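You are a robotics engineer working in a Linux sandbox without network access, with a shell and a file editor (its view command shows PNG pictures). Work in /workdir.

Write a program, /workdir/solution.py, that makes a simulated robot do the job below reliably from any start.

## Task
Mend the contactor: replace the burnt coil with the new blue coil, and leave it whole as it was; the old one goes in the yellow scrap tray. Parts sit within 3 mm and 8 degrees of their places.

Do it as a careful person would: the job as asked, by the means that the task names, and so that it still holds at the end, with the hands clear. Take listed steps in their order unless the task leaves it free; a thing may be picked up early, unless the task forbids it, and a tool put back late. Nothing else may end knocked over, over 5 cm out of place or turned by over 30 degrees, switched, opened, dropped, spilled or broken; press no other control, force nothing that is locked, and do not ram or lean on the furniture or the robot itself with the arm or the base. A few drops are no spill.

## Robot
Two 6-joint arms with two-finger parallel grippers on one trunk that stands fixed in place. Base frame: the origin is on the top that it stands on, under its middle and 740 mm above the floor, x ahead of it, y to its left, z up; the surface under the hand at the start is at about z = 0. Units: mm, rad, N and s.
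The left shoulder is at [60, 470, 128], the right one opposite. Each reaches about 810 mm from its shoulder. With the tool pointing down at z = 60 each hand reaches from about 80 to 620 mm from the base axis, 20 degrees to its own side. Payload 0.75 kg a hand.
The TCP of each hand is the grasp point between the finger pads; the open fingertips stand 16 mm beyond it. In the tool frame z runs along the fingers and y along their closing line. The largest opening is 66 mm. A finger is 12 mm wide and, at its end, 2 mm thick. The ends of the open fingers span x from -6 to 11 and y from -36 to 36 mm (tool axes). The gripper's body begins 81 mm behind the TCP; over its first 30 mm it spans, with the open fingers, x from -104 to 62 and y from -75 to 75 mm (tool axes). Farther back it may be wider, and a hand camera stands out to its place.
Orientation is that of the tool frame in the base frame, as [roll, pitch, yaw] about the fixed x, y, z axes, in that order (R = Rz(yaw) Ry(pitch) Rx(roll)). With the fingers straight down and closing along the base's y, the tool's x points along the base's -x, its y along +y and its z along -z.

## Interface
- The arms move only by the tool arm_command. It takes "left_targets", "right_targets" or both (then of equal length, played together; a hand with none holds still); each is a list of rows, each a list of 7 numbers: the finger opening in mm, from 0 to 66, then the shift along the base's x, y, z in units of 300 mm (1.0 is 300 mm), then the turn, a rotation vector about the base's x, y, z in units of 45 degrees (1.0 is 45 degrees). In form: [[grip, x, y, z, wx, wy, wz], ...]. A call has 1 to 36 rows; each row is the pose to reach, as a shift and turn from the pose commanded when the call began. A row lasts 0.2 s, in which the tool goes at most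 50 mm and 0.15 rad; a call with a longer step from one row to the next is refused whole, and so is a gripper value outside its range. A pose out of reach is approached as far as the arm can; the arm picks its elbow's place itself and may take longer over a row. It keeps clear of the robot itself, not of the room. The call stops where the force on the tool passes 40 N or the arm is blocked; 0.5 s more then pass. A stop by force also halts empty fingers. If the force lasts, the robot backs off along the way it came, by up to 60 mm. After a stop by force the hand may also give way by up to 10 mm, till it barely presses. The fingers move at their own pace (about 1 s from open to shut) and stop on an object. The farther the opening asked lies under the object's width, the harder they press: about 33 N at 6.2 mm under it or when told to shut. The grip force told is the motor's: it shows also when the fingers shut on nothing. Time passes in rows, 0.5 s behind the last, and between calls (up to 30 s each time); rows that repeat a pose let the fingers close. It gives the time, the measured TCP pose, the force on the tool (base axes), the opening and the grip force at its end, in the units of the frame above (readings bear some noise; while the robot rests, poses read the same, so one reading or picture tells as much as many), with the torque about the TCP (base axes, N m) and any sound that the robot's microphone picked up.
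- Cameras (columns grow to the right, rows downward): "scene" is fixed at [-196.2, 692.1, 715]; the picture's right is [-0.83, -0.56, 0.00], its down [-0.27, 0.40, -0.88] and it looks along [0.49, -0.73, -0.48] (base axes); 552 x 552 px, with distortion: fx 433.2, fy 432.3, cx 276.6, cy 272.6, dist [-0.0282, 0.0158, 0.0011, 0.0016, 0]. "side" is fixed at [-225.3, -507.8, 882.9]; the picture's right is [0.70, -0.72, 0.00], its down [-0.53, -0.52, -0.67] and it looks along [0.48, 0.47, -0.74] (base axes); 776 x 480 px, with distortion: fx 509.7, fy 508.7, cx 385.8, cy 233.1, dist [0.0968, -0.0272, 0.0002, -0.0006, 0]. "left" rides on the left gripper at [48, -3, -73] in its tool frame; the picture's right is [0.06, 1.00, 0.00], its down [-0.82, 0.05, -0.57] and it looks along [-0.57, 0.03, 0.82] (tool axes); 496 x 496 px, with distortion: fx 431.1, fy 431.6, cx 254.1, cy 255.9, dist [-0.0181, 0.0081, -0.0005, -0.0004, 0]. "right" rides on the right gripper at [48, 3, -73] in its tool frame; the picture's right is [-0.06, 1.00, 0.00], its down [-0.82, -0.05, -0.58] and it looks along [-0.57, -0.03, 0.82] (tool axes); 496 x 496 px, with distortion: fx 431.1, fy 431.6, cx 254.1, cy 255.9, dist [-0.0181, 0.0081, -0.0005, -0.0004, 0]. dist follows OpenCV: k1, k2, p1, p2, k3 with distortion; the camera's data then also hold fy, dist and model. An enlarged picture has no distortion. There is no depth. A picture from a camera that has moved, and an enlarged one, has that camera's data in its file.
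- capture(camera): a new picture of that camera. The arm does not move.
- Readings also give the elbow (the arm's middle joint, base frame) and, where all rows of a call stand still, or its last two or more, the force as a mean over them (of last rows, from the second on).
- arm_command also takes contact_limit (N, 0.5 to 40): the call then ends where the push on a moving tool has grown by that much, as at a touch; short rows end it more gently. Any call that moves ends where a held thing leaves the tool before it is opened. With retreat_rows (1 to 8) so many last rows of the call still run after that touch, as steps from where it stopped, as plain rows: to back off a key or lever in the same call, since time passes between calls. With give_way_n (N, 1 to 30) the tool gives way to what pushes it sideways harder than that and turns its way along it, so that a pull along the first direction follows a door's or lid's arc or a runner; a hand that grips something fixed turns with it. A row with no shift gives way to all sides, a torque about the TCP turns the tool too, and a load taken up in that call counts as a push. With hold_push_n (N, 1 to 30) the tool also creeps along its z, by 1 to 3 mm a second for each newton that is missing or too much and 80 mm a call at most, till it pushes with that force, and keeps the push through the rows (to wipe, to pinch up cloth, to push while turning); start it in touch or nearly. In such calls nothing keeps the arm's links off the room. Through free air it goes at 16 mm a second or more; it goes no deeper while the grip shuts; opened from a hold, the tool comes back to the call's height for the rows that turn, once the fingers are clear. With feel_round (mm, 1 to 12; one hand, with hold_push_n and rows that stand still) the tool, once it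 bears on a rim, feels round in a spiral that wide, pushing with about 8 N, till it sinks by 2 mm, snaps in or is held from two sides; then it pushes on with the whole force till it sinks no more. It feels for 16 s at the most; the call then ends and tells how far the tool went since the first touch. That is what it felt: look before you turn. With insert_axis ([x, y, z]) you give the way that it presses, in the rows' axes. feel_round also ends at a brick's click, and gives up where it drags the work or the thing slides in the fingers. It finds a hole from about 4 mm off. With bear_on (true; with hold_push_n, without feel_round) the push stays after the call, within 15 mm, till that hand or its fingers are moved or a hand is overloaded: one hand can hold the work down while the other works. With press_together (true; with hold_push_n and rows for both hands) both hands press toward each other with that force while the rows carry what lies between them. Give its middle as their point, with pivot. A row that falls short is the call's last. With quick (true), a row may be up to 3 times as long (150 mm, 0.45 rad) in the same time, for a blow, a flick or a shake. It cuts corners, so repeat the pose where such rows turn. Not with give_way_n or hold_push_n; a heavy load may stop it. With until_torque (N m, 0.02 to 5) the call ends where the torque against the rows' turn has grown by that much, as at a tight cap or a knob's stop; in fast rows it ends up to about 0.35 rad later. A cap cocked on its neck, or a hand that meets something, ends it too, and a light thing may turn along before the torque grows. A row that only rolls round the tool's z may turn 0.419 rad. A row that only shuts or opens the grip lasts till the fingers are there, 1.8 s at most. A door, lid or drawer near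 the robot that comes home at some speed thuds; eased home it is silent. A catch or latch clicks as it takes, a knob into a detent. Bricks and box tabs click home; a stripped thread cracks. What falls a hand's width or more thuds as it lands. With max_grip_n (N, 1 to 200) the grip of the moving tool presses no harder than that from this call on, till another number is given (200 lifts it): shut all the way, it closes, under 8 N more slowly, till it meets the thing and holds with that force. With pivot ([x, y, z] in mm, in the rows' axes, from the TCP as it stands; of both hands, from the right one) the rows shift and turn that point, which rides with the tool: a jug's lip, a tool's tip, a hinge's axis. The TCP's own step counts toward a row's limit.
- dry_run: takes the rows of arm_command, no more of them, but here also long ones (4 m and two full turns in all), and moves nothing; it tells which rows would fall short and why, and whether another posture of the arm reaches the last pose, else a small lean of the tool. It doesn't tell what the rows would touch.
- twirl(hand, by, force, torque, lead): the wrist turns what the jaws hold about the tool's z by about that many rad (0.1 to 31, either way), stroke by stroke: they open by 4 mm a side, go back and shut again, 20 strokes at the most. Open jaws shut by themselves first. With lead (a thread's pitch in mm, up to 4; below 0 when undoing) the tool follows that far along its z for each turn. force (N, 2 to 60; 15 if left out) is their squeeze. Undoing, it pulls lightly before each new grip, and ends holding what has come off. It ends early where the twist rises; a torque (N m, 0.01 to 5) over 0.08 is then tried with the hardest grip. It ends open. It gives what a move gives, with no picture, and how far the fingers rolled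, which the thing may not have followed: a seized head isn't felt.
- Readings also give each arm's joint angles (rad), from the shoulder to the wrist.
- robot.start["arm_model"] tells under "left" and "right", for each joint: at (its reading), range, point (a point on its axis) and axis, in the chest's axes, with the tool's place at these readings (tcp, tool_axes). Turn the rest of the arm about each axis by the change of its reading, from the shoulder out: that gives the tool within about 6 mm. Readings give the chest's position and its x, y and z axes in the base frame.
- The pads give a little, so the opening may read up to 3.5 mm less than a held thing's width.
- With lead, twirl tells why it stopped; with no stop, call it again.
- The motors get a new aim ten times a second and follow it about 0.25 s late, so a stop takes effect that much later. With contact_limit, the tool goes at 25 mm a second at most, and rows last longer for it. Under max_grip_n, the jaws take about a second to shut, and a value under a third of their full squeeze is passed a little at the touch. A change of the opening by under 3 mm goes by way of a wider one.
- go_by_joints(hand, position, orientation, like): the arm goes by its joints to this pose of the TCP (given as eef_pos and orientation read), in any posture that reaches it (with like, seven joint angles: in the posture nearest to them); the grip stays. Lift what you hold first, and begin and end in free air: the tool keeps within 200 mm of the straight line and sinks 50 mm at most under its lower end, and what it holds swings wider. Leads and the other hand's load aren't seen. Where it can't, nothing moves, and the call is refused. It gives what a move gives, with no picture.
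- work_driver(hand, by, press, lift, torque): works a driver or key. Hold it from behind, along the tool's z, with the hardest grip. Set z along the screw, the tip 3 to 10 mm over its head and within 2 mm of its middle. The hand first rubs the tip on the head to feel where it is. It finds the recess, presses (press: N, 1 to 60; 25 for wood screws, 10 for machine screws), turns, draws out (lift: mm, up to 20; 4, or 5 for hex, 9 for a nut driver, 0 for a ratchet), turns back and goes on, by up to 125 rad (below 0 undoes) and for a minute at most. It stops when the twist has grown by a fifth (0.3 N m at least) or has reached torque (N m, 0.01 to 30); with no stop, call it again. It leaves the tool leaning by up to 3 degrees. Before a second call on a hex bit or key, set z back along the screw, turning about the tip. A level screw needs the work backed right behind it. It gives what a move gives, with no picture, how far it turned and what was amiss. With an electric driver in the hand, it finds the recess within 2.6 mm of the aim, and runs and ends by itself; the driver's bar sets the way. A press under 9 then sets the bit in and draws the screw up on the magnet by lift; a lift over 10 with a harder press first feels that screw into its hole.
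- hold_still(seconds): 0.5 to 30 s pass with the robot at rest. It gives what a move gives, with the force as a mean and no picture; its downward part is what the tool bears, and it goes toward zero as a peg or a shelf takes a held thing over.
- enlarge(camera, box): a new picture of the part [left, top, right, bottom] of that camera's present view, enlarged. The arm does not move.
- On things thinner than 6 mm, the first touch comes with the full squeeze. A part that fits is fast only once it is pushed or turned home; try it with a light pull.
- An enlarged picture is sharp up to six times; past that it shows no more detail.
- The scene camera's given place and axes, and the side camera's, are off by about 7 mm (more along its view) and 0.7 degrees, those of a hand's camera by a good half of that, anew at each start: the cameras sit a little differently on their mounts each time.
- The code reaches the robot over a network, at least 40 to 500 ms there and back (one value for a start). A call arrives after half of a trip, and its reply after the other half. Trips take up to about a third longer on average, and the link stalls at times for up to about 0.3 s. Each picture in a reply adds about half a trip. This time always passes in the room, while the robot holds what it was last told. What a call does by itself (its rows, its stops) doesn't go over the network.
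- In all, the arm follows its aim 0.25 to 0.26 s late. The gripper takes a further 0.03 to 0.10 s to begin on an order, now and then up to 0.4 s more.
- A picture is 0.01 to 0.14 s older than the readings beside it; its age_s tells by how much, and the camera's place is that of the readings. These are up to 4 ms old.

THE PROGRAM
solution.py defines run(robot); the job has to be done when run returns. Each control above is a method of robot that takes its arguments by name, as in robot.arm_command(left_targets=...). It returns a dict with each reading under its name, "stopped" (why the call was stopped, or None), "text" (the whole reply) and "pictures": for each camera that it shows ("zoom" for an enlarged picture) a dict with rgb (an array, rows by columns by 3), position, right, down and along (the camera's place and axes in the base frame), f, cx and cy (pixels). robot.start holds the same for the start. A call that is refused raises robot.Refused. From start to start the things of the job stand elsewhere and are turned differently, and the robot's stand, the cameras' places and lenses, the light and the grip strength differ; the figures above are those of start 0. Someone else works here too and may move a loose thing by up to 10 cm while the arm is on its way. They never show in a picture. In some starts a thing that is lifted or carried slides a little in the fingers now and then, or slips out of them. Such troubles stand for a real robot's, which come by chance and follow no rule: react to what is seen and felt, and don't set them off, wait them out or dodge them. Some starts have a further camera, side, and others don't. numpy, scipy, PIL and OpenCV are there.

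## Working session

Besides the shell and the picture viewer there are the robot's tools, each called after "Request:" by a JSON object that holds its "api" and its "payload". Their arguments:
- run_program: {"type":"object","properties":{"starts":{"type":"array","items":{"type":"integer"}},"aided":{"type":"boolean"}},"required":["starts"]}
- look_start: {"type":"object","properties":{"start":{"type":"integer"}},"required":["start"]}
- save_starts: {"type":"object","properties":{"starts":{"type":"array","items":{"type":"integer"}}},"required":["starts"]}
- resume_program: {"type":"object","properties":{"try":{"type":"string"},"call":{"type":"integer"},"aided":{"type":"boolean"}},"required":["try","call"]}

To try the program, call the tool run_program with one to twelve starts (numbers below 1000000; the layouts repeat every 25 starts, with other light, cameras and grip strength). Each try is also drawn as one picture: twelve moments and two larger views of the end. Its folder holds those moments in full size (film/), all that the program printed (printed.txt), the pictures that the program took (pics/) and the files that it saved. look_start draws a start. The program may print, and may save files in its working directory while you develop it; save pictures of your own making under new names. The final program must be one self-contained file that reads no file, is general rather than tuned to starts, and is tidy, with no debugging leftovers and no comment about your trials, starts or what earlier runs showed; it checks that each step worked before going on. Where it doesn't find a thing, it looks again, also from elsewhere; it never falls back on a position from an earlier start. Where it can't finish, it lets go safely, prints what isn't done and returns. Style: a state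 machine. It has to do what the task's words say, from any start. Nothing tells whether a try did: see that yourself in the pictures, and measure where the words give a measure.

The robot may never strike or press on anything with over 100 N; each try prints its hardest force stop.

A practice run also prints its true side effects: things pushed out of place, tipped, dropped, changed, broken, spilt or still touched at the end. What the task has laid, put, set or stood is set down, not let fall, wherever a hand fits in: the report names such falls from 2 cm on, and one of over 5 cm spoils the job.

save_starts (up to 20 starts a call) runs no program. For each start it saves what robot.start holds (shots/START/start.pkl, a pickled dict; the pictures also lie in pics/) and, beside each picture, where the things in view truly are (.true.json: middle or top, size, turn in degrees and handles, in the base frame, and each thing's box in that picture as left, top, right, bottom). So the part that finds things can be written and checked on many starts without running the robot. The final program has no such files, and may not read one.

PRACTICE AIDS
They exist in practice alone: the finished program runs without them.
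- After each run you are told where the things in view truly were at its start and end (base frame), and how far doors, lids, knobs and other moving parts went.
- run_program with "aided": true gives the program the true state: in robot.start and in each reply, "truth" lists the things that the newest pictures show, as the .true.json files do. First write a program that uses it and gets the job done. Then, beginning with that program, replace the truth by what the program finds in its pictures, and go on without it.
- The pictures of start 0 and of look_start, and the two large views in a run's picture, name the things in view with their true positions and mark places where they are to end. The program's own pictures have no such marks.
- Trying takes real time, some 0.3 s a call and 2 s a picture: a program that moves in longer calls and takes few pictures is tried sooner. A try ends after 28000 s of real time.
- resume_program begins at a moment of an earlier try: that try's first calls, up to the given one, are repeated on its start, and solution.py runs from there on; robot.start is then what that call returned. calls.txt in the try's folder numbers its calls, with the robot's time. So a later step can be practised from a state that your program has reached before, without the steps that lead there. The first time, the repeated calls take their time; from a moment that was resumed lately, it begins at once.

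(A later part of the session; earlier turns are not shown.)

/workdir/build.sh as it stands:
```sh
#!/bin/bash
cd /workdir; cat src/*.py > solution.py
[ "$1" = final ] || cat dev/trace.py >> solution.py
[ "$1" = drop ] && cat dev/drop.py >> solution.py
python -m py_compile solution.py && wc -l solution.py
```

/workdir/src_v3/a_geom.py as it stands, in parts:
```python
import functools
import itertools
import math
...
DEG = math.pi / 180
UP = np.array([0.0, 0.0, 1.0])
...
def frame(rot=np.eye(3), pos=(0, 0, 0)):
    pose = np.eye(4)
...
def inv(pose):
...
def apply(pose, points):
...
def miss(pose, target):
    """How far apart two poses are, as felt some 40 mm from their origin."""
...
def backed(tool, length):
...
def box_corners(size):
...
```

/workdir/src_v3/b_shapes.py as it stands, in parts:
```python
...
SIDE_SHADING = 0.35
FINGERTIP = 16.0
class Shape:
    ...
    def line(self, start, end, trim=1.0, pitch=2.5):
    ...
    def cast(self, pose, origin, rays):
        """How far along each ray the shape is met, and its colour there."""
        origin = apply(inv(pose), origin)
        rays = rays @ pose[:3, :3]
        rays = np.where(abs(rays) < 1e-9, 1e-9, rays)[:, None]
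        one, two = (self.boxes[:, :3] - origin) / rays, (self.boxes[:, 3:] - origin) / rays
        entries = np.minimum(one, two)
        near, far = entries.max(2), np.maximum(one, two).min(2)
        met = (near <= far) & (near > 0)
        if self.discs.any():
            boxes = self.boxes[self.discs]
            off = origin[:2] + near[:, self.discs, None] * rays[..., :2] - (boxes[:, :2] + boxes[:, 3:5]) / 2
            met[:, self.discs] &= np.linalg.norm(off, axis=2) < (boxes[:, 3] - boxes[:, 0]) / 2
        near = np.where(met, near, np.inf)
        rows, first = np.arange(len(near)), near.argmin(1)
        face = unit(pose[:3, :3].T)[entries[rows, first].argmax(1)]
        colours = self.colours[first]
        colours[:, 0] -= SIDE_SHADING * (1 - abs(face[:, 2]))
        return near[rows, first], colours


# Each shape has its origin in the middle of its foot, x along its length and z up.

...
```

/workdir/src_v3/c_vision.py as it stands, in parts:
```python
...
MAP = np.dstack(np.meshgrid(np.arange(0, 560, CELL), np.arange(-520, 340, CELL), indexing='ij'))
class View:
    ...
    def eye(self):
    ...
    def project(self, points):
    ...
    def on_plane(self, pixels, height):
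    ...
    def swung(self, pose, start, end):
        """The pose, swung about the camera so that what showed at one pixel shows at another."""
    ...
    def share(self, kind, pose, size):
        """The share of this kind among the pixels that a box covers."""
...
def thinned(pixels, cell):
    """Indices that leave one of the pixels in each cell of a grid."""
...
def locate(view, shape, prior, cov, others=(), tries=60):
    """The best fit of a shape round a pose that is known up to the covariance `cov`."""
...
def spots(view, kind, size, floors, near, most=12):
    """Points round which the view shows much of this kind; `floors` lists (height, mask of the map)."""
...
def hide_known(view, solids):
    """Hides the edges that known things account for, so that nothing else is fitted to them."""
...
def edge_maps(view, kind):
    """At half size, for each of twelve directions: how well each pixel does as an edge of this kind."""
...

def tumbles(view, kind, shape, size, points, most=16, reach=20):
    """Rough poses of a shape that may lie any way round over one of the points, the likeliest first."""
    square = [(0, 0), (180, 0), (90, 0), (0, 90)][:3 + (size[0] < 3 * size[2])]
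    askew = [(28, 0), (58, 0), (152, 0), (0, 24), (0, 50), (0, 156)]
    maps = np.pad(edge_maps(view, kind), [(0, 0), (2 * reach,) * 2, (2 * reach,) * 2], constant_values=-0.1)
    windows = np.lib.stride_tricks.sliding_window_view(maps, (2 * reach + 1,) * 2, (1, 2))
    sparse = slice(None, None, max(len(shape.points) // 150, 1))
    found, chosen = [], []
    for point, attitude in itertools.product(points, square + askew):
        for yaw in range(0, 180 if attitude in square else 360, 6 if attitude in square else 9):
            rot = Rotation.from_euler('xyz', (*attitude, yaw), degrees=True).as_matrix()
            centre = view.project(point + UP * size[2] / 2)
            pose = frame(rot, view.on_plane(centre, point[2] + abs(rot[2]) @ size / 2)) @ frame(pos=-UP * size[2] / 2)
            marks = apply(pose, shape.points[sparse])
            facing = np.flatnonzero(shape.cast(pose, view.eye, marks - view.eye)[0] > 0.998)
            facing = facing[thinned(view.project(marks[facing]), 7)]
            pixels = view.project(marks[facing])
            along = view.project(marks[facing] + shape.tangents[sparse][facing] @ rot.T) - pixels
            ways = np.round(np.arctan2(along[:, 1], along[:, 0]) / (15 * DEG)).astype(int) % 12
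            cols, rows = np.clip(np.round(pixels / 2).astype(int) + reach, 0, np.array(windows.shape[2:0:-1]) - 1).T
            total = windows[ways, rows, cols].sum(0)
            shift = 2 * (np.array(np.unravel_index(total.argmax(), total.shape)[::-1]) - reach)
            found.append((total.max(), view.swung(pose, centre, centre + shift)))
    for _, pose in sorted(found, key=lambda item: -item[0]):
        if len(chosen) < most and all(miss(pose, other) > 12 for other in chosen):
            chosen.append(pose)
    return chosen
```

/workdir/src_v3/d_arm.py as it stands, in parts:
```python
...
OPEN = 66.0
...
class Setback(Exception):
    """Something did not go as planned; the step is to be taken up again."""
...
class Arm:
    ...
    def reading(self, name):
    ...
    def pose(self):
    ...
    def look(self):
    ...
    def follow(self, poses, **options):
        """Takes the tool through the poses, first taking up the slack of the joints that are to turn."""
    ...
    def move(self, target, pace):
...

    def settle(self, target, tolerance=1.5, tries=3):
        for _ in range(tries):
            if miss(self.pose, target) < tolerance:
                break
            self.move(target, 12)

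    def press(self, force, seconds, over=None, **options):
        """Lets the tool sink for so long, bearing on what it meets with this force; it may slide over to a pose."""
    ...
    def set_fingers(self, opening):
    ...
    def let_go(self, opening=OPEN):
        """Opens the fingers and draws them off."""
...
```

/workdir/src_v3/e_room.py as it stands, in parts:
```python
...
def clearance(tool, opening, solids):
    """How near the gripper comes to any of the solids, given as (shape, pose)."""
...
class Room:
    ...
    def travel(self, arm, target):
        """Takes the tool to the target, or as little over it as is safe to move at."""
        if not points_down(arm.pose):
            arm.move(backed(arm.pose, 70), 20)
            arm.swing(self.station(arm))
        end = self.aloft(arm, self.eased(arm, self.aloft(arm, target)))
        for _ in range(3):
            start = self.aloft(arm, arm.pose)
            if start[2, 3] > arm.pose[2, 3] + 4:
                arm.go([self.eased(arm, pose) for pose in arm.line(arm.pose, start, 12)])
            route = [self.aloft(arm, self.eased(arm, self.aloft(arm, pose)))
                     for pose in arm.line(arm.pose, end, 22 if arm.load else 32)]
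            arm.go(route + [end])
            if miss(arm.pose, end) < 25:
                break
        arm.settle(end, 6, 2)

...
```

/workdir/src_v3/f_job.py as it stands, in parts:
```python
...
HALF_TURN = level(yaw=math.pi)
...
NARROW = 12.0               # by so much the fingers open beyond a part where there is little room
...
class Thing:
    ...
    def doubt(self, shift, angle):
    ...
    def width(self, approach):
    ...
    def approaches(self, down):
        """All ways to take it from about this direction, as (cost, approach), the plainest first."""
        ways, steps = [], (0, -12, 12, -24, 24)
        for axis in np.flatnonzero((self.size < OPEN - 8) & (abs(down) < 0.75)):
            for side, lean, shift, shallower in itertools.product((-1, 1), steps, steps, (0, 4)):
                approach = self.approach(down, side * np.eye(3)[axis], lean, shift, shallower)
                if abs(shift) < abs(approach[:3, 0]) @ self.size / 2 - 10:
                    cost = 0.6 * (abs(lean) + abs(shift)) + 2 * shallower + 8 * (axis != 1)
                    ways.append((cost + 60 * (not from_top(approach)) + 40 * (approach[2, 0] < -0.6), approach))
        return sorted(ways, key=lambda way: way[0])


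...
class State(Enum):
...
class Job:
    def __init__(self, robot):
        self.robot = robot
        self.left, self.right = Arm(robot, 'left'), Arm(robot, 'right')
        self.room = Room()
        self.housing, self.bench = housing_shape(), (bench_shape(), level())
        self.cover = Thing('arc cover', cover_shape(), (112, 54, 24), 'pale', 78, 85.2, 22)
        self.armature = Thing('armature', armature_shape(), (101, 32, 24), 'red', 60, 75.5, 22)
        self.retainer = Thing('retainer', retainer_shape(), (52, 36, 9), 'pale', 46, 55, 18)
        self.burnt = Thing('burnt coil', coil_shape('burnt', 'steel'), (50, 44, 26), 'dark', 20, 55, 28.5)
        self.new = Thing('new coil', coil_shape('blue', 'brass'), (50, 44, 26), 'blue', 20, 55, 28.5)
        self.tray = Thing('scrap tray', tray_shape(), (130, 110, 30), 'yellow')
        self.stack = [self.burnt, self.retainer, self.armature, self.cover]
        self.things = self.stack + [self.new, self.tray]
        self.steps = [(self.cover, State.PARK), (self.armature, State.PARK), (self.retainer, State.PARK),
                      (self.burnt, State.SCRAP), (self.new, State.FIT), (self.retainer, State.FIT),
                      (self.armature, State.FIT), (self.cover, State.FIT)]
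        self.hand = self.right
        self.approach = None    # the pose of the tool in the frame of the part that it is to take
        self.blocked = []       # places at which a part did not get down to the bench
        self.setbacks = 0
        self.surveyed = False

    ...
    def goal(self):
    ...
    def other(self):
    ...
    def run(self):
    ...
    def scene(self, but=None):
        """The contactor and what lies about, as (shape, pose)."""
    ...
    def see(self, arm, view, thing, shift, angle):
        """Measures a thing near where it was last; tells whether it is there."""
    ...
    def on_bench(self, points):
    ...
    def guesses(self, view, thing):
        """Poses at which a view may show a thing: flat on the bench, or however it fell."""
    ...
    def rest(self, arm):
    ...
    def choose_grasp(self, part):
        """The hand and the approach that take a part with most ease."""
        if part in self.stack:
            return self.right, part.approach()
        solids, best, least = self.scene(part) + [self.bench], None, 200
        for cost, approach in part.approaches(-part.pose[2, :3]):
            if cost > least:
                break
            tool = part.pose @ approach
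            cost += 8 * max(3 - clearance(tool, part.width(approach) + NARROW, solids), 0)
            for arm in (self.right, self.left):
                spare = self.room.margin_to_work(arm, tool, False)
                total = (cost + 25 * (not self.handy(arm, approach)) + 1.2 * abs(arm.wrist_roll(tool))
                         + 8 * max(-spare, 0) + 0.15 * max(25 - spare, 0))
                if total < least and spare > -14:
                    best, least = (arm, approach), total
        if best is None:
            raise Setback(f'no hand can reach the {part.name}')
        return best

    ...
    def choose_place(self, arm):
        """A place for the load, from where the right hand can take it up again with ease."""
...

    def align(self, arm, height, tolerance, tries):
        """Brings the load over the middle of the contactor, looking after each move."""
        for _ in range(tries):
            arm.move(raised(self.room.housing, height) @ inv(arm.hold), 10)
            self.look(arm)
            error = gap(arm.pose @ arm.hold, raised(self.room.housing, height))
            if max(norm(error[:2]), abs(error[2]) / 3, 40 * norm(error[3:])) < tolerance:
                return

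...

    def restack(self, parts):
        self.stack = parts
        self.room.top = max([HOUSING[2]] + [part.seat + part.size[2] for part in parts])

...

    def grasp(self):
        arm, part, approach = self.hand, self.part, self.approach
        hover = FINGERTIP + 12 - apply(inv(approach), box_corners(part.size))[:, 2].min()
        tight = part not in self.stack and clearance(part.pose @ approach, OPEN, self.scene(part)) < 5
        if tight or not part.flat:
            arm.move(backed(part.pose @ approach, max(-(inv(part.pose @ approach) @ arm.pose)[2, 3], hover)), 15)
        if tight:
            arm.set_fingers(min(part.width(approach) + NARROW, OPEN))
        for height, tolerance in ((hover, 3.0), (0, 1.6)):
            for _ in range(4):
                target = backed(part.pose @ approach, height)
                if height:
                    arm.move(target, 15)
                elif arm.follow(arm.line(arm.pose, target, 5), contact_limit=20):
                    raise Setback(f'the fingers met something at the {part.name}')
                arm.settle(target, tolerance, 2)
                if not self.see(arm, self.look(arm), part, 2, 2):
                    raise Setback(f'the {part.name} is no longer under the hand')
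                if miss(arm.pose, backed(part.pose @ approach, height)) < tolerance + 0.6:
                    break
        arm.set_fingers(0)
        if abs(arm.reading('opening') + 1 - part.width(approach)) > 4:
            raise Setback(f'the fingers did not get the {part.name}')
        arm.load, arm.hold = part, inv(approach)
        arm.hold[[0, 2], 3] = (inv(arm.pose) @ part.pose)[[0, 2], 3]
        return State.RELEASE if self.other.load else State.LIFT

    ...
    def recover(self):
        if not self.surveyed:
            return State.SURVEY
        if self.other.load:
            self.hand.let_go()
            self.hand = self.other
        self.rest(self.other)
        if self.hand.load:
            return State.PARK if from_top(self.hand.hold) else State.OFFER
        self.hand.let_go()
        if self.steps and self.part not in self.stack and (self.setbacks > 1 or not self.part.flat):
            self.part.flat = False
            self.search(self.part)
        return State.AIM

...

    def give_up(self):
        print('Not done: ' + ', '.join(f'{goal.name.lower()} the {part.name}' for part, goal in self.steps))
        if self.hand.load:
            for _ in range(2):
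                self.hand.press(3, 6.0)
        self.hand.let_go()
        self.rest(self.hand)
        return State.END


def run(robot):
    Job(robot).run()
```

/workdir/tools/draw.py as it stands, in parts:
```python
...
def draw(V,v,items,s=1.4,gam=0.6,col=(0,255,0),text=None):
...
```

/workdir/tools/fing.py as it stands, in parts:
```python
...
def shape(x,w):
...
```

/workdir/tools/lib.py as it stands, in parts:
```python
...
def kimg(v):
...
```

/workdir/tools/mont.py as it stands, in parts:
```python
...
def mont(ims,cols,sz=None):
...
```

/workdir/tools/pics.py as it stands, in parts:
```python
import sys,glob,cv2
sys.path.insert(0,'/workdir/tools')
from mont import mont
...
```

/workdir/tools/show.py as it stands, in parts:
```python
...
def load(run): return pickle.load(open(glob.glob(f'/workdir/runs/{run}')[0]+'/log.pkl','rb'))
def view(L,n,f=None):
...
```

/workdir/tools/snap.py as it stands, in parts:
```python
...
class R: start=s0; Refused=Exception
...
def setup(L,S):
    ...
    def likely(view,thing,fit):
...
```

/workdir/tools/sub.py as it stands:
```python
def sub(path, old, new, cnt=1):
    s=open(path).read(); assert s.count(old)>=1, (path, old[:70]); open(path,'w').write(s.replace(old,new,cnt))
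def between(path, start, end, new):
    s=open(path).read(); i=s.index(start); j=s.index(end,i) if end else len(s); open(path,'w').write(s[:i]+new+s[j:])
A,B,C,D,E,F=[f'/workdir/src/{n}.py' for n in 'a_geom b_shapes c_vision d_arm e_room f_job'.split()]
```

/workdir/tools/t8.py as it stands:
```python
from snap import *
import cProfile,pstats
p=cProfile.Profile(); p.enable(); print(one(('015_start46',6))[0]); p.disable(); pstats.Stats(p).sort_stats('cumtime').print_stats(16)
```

View /workdir/view/a.png

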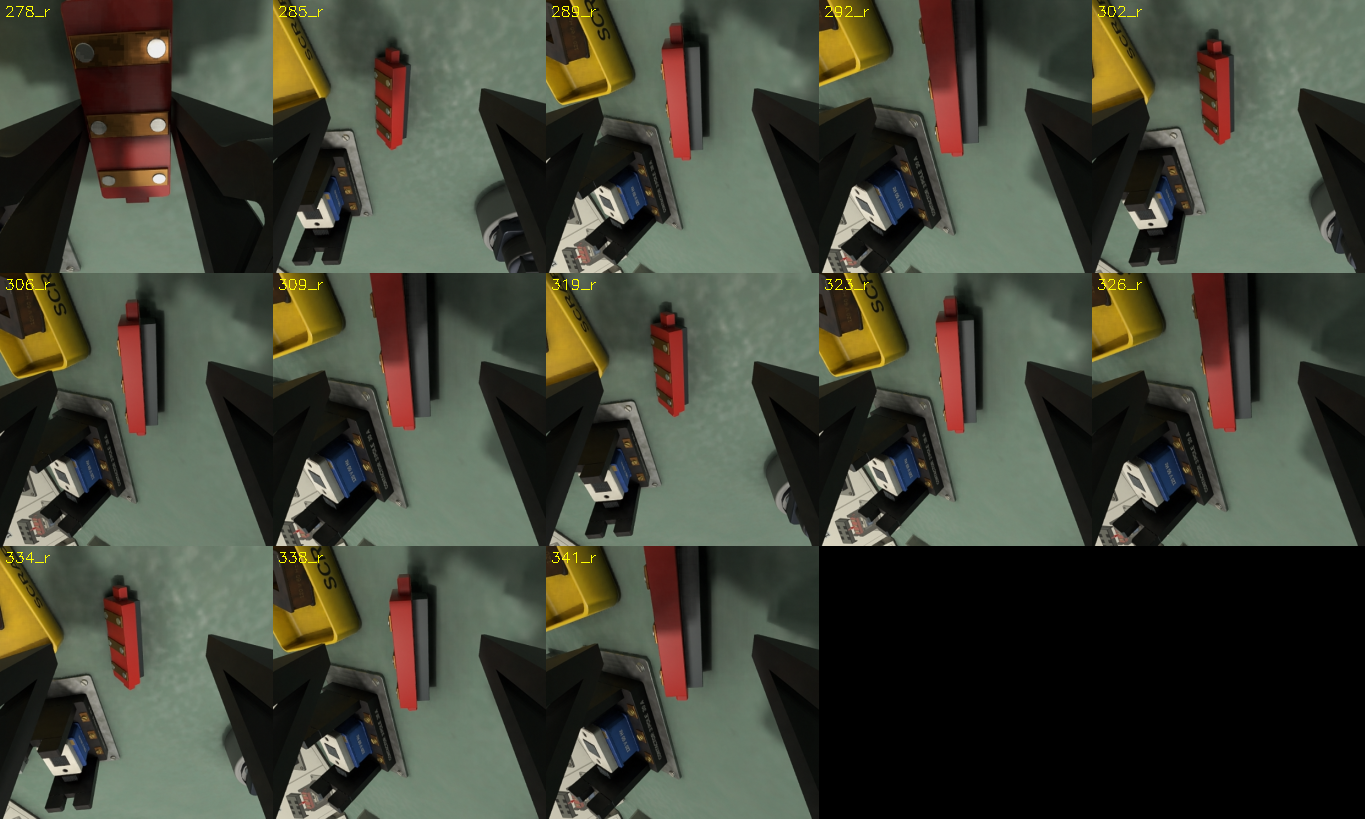

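```bash
cd /workdir && cat > /tmp/e.py <<'E'
import sys; sys.path.insert(0,'/workdir/tools')
from sub import *
sub(A,"import functools\n","import contextlib\nimport functools\n")
sub(D,'''    def settle(self, target, tolerance=1.5, tries=3):
        for _ in range(tries):
            if miss(self.pose, target) < tolerance:
                break
            self.move(target, 12)
''','''    def settle(self, target, tolerance):
        """Closes in on a pose that is nearly reached; tells whether the way there was free."""
        for _ in range(2):
            before = miss(self.pose, target)
            if before < tolerance:
                break
            self.move(target, 12)
            if miss(self.pose, target) > max(0.75 * before, 5):
                return False
        return True
''')
sub(E,"arm.settle(end, 6, 2)","arm.settle(end, 6)")
sub(F,'''            for side, lean, shift, shallower in itertools.product((-1, 1), steps, steps, (0, 4)):
                approach = self.approach(down, side * np.eye(3)[axis], lean, shift, shallower)
                if abs(shift) < abs(approach[:3, 0]) @ self.size / 2 - 10:
''','''            for side, lean, shift, shallower in itertools.product((-1, 1), steps, steps, (0, 4, 8)):
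                approach = self.approach(down, side * np.eye(3)[axis], lean, shift, shallower)
                length, _, height = self.size @ abs(approach[:3, :3]) / 2
                if abs(shift) < length - 10 and height + FINGERTIP + self.size[2] / 2 - self.grip - shallower > 6:
''')
sub(F,'''        self.blocked = []       # places at which a part did not get down to the bench
''','''        self.blocked = []       # places at which a part did not get down to the bench
        self.hindered = []      # poses of the tool at which it did not get hold of a part
''')
sub(F,'''            cost += 8 * max(3 - clearance(tool, part.width(approach) + NARROW, solids), 0)
''','''            cost += 8 * max(3 - clearance(tool, part.width(approach) + NARROW, solids), 0)
            cost += 30 * sum(miss(tool, pose) < 10 for pose in self.hindered)
''')
between(F,"    def grasp(self):","        arm.load, arm.hold = part, inv(approach)",'''    def grasp(self):
        arm, part, approach = self.hand, self.part, self.approach
        hover = FINGERTIP + 12 - apply(inv(approach), box_corners(part.size))[:, 2].min()
        narrow = min(part.width(approach) + NARROW, OPEN)
        rooms = [clearance(part.pose @ approach, opening, self.scene(part) + [self.bench]) for opening in (OPEN, narrow)]
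        tight = part not in self.stack and rooms[0] < min(5, rooms[1] - 1)
        if tight or not part.flat:
            arm.move(backed(part.pose @ approach, max(-(inv(part.pose @ approach) @ arm.pose)[2, 3], hover)), 15)
        if tight:
            arm.set_fingers(narrow)
        self.close_in(arm, hover, 3.0)
        self.hindered.append(part.pose @ approach)
        self.close_in(arm, 0, 1.6)
        arm.set_fingers(0)
        if abs(arm.reading('opening') + 1 - part.width(approach)) > 4:
            raise Setback(f'the fingers did not get the {part.name}')
        self.hindered.clear()
''')
sub(F,'''    def align(self, arm, height''','''    def close_in(self, arm, distance, tolerance):
        """Brings the open fingers to so far short of their grasp on the part, looking after each move."""
        part = self.part
        for _ in range(4):
            target = backed(part.pose @ self.approach, distance)
            if distance:
                arm.move(target, 15)
                arm.settle(target, tolerance)
            elif arm.follow(arm.line(arm.pose, target, 5), contact_limit=20) or not arm.settle(target, tolerance):
                raise Setback(f'the fingers met something at the {part.name}')
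            if not self.see(arm, self.look(arm), part, 2, 2):
                raise Setback(f'the {part.name} is no longer under the hand')
            if miss(arm.pose, backed(part.pose @ self.approach, distance)) < tolerance + 0.6:
                return

    def align(self, arm, height''')
sub(F,'''        if self.other.load:
            self.hand.let_go()
            self.hand = self.other
        self.rest(self.other)
        if self.hand.load:
            return''','''        self.single_out()
        if self.hand.load:
            return''')
sub(F,'''    def restack(self, parts):''','''    def single_out(self):
        """Leaves at most the working hand with a load, and the other one out of its way."""
        if self.other.load:
            self.hand.let_go()
            self.hand = self.other
        self.rest(self.other)

    def restack(self, parts):''')
between(F,"    def give_up(self):","def run(robot)",'''    def give_up(self):
        """Says what is left to do, and lowers what is still held onto the bench."""
        print('Not done: ' + ', '.join(f'{goal.name.lower()} the {part.name}' for part, goal in self.steps))
        with contextlib.suppress(Setback, self.robot.Refused):
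            self.single_out()
            if self.hand.load:
                self.hand.hold = inv(self.hand.load.approach())
                self.room.travel(self.hand, self.choose_place(self.hand) @ inv(self.hand.hold))
        for _ in range(2 if self.hand.load else 0):
            self.hand.press(3, 6.0)
        self.hand.let_go()
        self.rest(self.hand)
        return State.END


''')
E
python /tmp/e.py && ./build.sh && OMP_NUM_THREADS=1 python tools/snap.py 015
```

```text
1839 solution.py
015_start46 v19 arc cove true [335.0, -177.0, 12.0] -82.0 180 ok  d[-9.  4.  1.] t178 |+0.88/108 +0.85/109 -0.89/82 35s
015_start46 v20 arc cove true [335.0, -177.0, 12.0] -82.0 180 ok  d[-9.  5.  0.] t179 |+0.94/248 +0.94/248 +0.91/247 32s
015_start46 v22 arc cove true [335.0, -177.0, 12.0] -82.0 180 ok  d[-9.  5. -0.] t180 |+0.94/421 +0.94/422 +0.93/420 30s
015_start46 v43 retainer true [250.0, -70.0, 51.0] -90.0 0 ok  d[-10.   2.   1.] t2 |+0.88/84 +0.88/81 -0.82/85 15s
015_start46 v63 new coil true [155.0, 62.0, 13.0] 132.0 0 ok  d[-9.  3. -1.] t1 |+0.99/177 +0.99/179 +0.98/178 11s
015_start46 v106 arc cove true [155.0, -35.0, 27.0] -52.0 90 none | 31s
015_start46 v111 arc cove true [155.0, -35.0, 27.0] -52.0 90 none |-0.72/183 -0.65/192 -0.64/167 32s
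015_start46 v114 arc cove true [148.0, -29.0, 27.0] -55.0 90 none |-0.66/227 -0.64/306 -0.65/187 31s
015_start46 v117 arc cove true [148.0, -29.0, 27.0] -55.0 90 none |-0.70/196 -0.66/199 -0.66/196 31s
015_start47 v19 arc cove true [74.0, -102.0, 12.0] -40.0 180 ok  d[-1. -2.  0.] t179 |+0.90/188 -0.88/168 +0.78/183 33s
015_start47 v54 new coil true [165.0, 167.0, 22.0] -45.0 90 ok  d[ 1.  4. -6.] t90 |+0.94/122 +0.92/126 +0.78/114 21s
```

View /workdir/view/a.png

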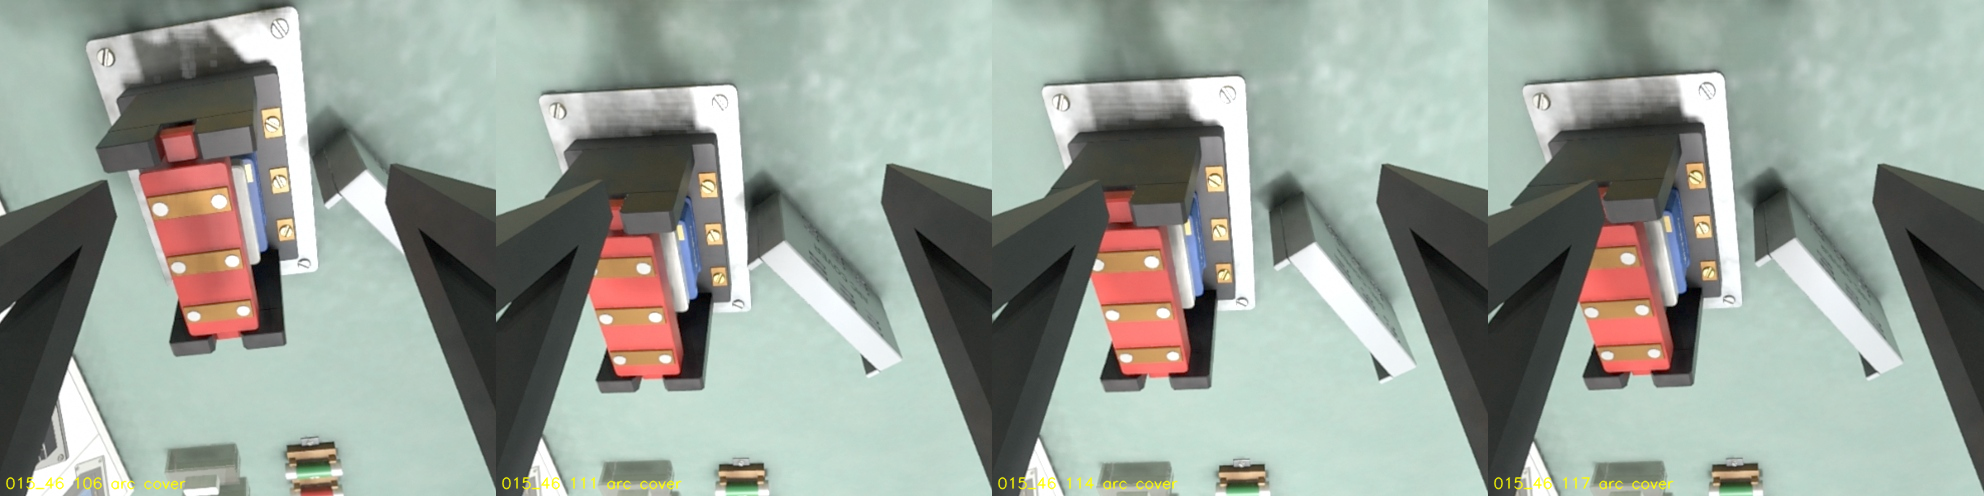

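```bash
cd /workdir/tools && cat > t9.py <<'E'
from snap import *
L=load('015_start46'); S=L['snaps'][7]; j,arm,v,t=setup(L,S)
hide_known(v,j.scene(t))
ims=[kimg(v)]
best=None
for rx in (90,-90):
    P=frame(Rotation.from_euler('xyz',(rx,0,-55),degrees=True).as_matrix(),(139,-25,27))@inv(t.to_middle)
    f=locate(v,t.shape,P,t.doubt(5,6),j.scene(t)); print(rx,f.support,f.count,(f.pose@t.to_middle)[:3,3],j.likely(v,t,f),v.share(t.kind,f.pose,t.size))
    ims.append(draw(V,v,[(t.shape,f.pose)],1.0,0.75))
    if best is None or f.support>best.support: best=f
floors = [(0, j.on_bench(np.dstack([MAP, 0 * MAP[..., 0]])))]
print(np.round(spots(v,t.kind,t.size,floors,t.pose[:3,3])), t.pose[:3,3])
G=j.guesses(v,t)
print([round(min(miss(g,best.pose),miss(g@HALF_TURN,best.pose))) for g in G])
ims.append(draw(V,v,[(t.shape,g) for g in G[-16:][:3]],1.0,0.75))
cv2.imwrite('/workdir/view/a.png',mont(ims,4))
E
OMP_NUM_THREADS=1 python t9.py
```

```text
90 0.7875015965010238 315 [138.53 -25.41  25.79] True 0.4007283090563648
-90 0.6243837616331657 310 [131.64 -29.67  25.28] False 0.3928513796998548
[[ 195.  -92.    0.]
 [ 198. -122.    0.]
 [ 198.  -62.    0.]
 [ 228. -128.    0.]
 [ 172.  -45.    0.]
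 [ 150.  -25.    0.]
 [ 258. -128.    0.]
 [ 130.   -2.    0.]
 [ 112.   22.    0.]
 [ 100.   50.    0.]] [192.48 -91.58  30.39]
[117, 119, 121, 103, 125, 103, 103, 125, 71, 125, 104, 125, 119, 101, 45, 66, 79, 83, 75]
```

View /workdir/view/a.png

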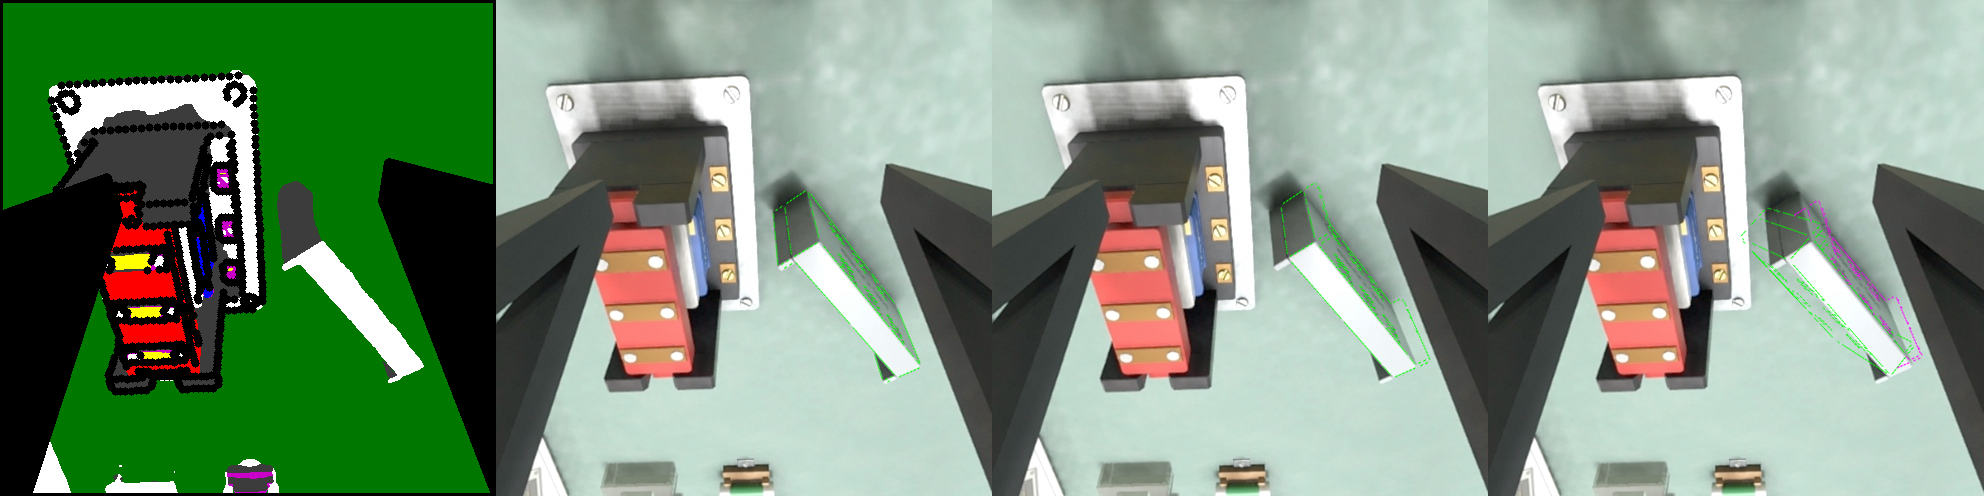

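```bash
cd /workdir && cat > /tmp/e.py <<'E'
import sys; sys.path.insert(0,'/workdir/tools')
from sub import *
between(B,"        origin = apply(inv(pose), origin)\n","# Each shape has its origin",'''        boxes = np.float32(self.boxes - np.tile(apply(inv(pose), origin), 2)).T[:, :, None]
        rays = np.ascontiguousarray((rays @ pose[:3, :3]).T, np.float32)[:, None]
        rays[abs(rays) < 1e-9] = 1e-9
        one, two = boxes[:3] / rays, boxes[3:] / rays
        entries = np.minimum(one, two)
        near, far = entries.max(0), np.maximum(one, two).min(0)
        met = (near <= far) & (near > 0)
        discs = boxes[:, self.discs]
        off = near[self.discs] * rays[:2] - (discs[:2] + discs[3:5]) / 2
        met[self.discs] &= np.hypot(*off) < (discs[3] - discs[0]) / 2
        near = np.where(met, near, np.inf)
        first, each = near.argmin(0), np.arange(near.shape[1])
        colours = self.colours[first]
        colours[:, 0] -= SIDE_SHADING * (1 - abs(pose[2, entries[:, first, each].argmax(0)]))
        return near[first, each], colours


''')
between(C,"def tumbles(",None,'''def attitudes(size):
    """Turns that a fallen part may have: on its foot, its top, its side or its end, or leaning."""
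    square = [(0, 0, 180), (180, 0, 180), (90, 0, 360), (0, 90, 360)][:3 + (size[0] < 3 * size[2])]
    angles = [(roll, pitch, yaw) for roll, pitch, span in square for yaw in range(0, span, 6)]
    angles += [(*lean, yaw) for lean in ((28, 0), (56, 0), (152, 0), (0, 24), (0, 50), (0, 156))
               for yaw in range(0, 360, 9)]
    return Rotation.from_euler('xyz', angles, degrees=True).as_matrix()


def tumbles(view, kind, shape, size, points, most=16, reach=20):
    """Rough poses of a shape that may lie any way round over one of the points, the likeliest first."""
    maps = np.pad(edge_maps(view, kind), [(0, 0), (2 * reach,) * 2, (2 * reach,) * 2], constant_values=-0.1)
    windows = np.lib.stride_tricks.sliding_window_view(maps, (2 * reach + 1,) * 2, (1, 2))
    marks, tangents = (values[::max(len(values) // 150, 1)] for values in (shape.points, shape.tangents))
    found, chosen = [], []
    for point, rot in itertools.product(points, attitudes(size)):
        centre = view.project(point + UP * size[2] / 2)
        pose = frame(rot, view.on_plane(centre, point[2] + abs(rot[2]) @ size / 2) - rot[:, 2] * size[2] / 2)
        placed = apply(pose, marks)
        pixels, ahead = view.project([placed, placed + tangents @ rot.T])
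        facing = np.flatnonzero(shape.cast(pose, view.eye, placed - view.eye)[0] > 0.998)
        facing = facing[thinned(pixels[facing], 7)]
        ways = np.round(np.arctan2(*(ahead - pixels)[facing].T[::-1]) / (15 * DEG)).astype(int) % 12
        cells = np.clip(np.round(pixels[facing] / 2).astype(int) + reach, 0, np.array(windows.shape[2:0:-1]) - 1)
        total = windows[ways, cells[:, 1], cells[:, 0]].sum(0)
        shift = 2 * (np.array(np.unravel_index(total.argmax(), total.shape)[::-1]) - reach)
        found.append((total.max(), pose, centre, centre + shift))
    for _, *slid in sorted(found, key=lambda item: -item[0])[:20 * most]:
        pose = view.swung(*slid)
        if len(chosen) < most and all(miss(pose, other) > 12 for other in chosen):
            chosen.append(pose)
    return chosen


''')
E
python /tmp/e.py && ./build.sh && OMP_NUM_THREADS=1 python tools/snap.py 015 && cd tools && OMP_NUM_THREADS=1 python t8.py | head -30
```

```text
1842 solution.py
015_start46 v19 arc cove true [335.0, -177.0, 12.0] -82.0 180 ok  d[-9.  4.  1.] t178 |+0.88/108 +0.85/109 -0.89/82 25s
015_start46 v20 arc cove true [335.0, -177.0, 12.0] -82.0 180 ok  d[-9.  5.  0.] t179 |+0.94/248 +0.94/248 +0.91/247 21s
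015_start46 v22 arc cove true [335.0, -177.0, 12.0] -82.0 180 ok  d[-9.  5. -0.] t180 |+0.94/421 +0.94/422 +0.93/420 19s
015_start46 v43 retainer true [250.0, -70.0, 51.0] -90.0 0 ok  d[-10.   2.   1.] t2 |+0.88/84 +0.88/81 -0.82/85 11s
015_start46 v63 new coil true [155.0, 62.0, 13.0] 132.0 0 ok  d[-9.  3. -1.] t1 |+0.99/177 +0.99/179 +0.98/178 9s
015_start46 v106 arc cove true [155.0, -35.0, 27.0] -52.0 90 none |-0.65/70 -0.63/69 -0.60/141 22s
015_start46 v111 arc cove true [155.0, -35.0, 27.0] -52.0 90 none |-0.68/337 -0.68/330 -0.70/226 22s
015_start46 v114 arc cove true [148.0, -29.0, 27.0] -55.0 90 ok  d[-9.  3. -0.] t90 |+0.79/323 +0.77/323 -0.68/204 19s
015_start46 v117 arc cove true [148.0, -29.0, 27.0] -55.0 90 ok  d[-10.   4.  -2.] t90 |+0.79/325 +0.78/330 +0.76/331 20s
015_start47 v19 arc cove true [74.0, -102.0, 12.0] -40.0 180 ok  d[-1. -2.  0.] t179 |+0.90/188 -0.88/168 +0.78/183 23s
015_start47 v54 new coil true [165.0, 167.0, 22.0] -45.0 90 ok  d[ 1.  4. -6.] t90 |+0.94/122 +0.92/126 +0.80/135 15s
015_start46 v111 arc cove true [155.0, -35.0, 27.0] -52.0 90 none |-0.68/337 -0.68/330 -0.70/226 22s
         1877711 function calls (1877701 primitive calls) in 24.400 seconds

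   Ordered by: cumulative time
   List reduced from 409 to 16 due to restriction <16>

   ncalls  tottime  percall  cumtime  percall filename:lineno(function)
        1    0.000    0.000   24.400   24.400 /workdir/tools/snap.py:11(one)
        1    0.001    0.001   22.295   22.295 /workdir/src/f_job.py:201(spot)
       21    0.054    0.003   15.684    0.747 /workdir/src/c_vision.py:251(locate)
       19    0.005    0.000   13.893    0.731 /workdir/src/d_arm.py:95(sight)
        1    0.006    0.006    8.274    8.274 /workdir/src/f_job.py:181(guesses)
        1    2.116    2.116    7.991    7.991 /workdir/src/c_vision.py:357(tumbles)
       21    4.486    0.214    7.360    0.350 /workdir/src/c_vision.py:181(slide)
      105    0.363    0.003    6.716    0.064 /workdir/src/c_vision.py:207(refine)
     8835    3.265    0.000    5.155    0.001 /workdir/src/b_shapes.py:73(cast)
      237    0.097    0.000    3.536    0.015 /workdir/src/c_vision.py:127(__init__)
      711    0.196    0.000    3.008    0.004 /workdir/src/c_vision.py:149(_meet)
        1    0.000    0.000    2.037    2.037 /workdir/tools/snap.py:6(setup)
        1    0.000    0.000    2.024    2.024 /workdir/src/f_job.py:75(__init__)
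        2    0.000    0.000    1.982    0.991 /workdir/src/d_arm.py:36(__init__)
        2    0.001    0.000    1.980    0.990 /workdir/src/d_arm.py:83(view_of)
      711    0.011    0.000    1.788    0.003 /workdir/src/c_vision.py:140(<genexpr>)
```

Request:
{"api": "run_program", "payload": {"starts": [49], "aided": true}}

```text
start 49: the program ran to its end; ended at 385 s after 285 calls; force stops 0; side effects: none; picture: runs/022_start49/film.png
truly, at the start (base frame, mm): new blue coil middle [275.0, 62.0, 13.0], turned -173.0 degrees; white coil retainer middle [250.0, -70.0, 51.0], turned -90.0 degrees; red armature middle [250.0, -70.0, 72.0], turned -90.0 degrees; grey arc cover middle [250.0, -70.0, 90.0], turned -90.0 degrees; burnt coil middle [250.0, -70.0, 33.0], turned -90.0 degrees; scrap tray top [276.0, -241.0, 4.0], turned -78.0 degrees; yellow scrap tray middle [276.0, -241.0, 15.0], turned -78.0 degrees; leaflet middle [533.0, 16.0, 133.0], turned -74.0 degrees; clear fuse cover middle [320.0, 210.0, 18.0], turned -90.0 degrees; green fuse middle [220.0, 225.0, 15.0], turned -90.0 degrees; clear fuse cover middle [320.0, 270.0, 18.0], turned -90.0 degrees; red fuse middle [220.0, 271.0, 15.0], turned -90.0 degrees; green fuse middle [220.0, 317.0, 15.0], turned -90.0 degrees; clear fuse cover middle [320.0, 330.0, 18.0], turned -90.0 degrees; insulating tape middle [495.0, -400.0, 10.0], turned 90.0 degrees
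truly, at the end (base frame, mm): new blue coil middle [250.0, -70.0, 33.0], turned 90.0 degrees; white coil retainer middle [249.0, -69.0, 51.0], turned -90.0 degrees; red armature middle [250.0, -70.0, 72.0], turned -90.0 degrees; grey arc cover middle [250.0, -70.0, 90.0], turned -90.0 degrees; burnt coil middle [279.0, -240.0, 17.0], turned -108.0 degrees; scrap tray top [276.0, -241.0, 4.0], turned -78.0 degrees; clear fuse cover middle [320.0, 330.0, 18.0], turned -90.0 degrees; green fuse middle [220.0, 317.0, 15.0], turned -90.0 degrees; clear fuse cover middle [320.0, 270.0, 18.0], turned -90.0 degrees; red fuse middle [220.0, 271.0, 15.0], turned -90.0 degrees; yellow scrap tray middle [276.0, -241.0, 15.0], turned -78.0 degrees; clear fuse cover middle [320.0, 210.0, 18.0], turned -90.0 degrees; insulating tape middle [495.0, -400.0, 10.0], turned 90.0 degrees; green fuse middle [220.0, 225.0, 15.0], turned -90.0 degrees; leaflet middle [554.0, 510.0, 133.0], turned -90.0 degrees; marker pen middle [595.0, -470.0, 9.0], turned 115.0 degrees
PARK: the armature slipped out of the fingers
RECOVER: the left arm was stopped: stopped in row 2 (right hand): the held thing left the tool; the commanded pose is now the measured one
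The contactor is mended and the burnt coil lies in the scrap tray.
```

```bash
cd /workdir && python tools/rec.py 022; python tools/rep.py 022 | head -1
```

```text
## 022_start49 384.9 cpu 72 pictures 91
 124.4  l #82 cmd n2 g66 (311.1 399.0 231.0 y179.9 t0.4) o66.1 F [-1.2  0.2 -0.7]  stopped in row 2 (right hand): the held thing left the tool; the commanded pose is now 
 124.4 !! Setback('the left arm was stopped: stopped in row 2 (right hand): the held thing left the tool; the commanded pose is now the measured one')
 129.9       TRUE red armature [250.0, -70.0, 72.0] -90.0 0
 129.9   SPOT v25 armature (246.5 -68.8 74.7 y-89.8 t1.0) 20s
 129.9   GRIP right across [ 0. -1.  0.] along [-0.  0. -1.] at [-2.8  0.  22.1] clear 14 spare 104
 161.4       TRUE red armature [249.0, -71.0, 88.0] -90.0 1
022_start49 384.9 cpu 72 pictures 91 feel 0 left 24 low {'armature': 1}
```

```bash
cd /workdir && ./build.sh drop
```

```text
1881 solution.py
```

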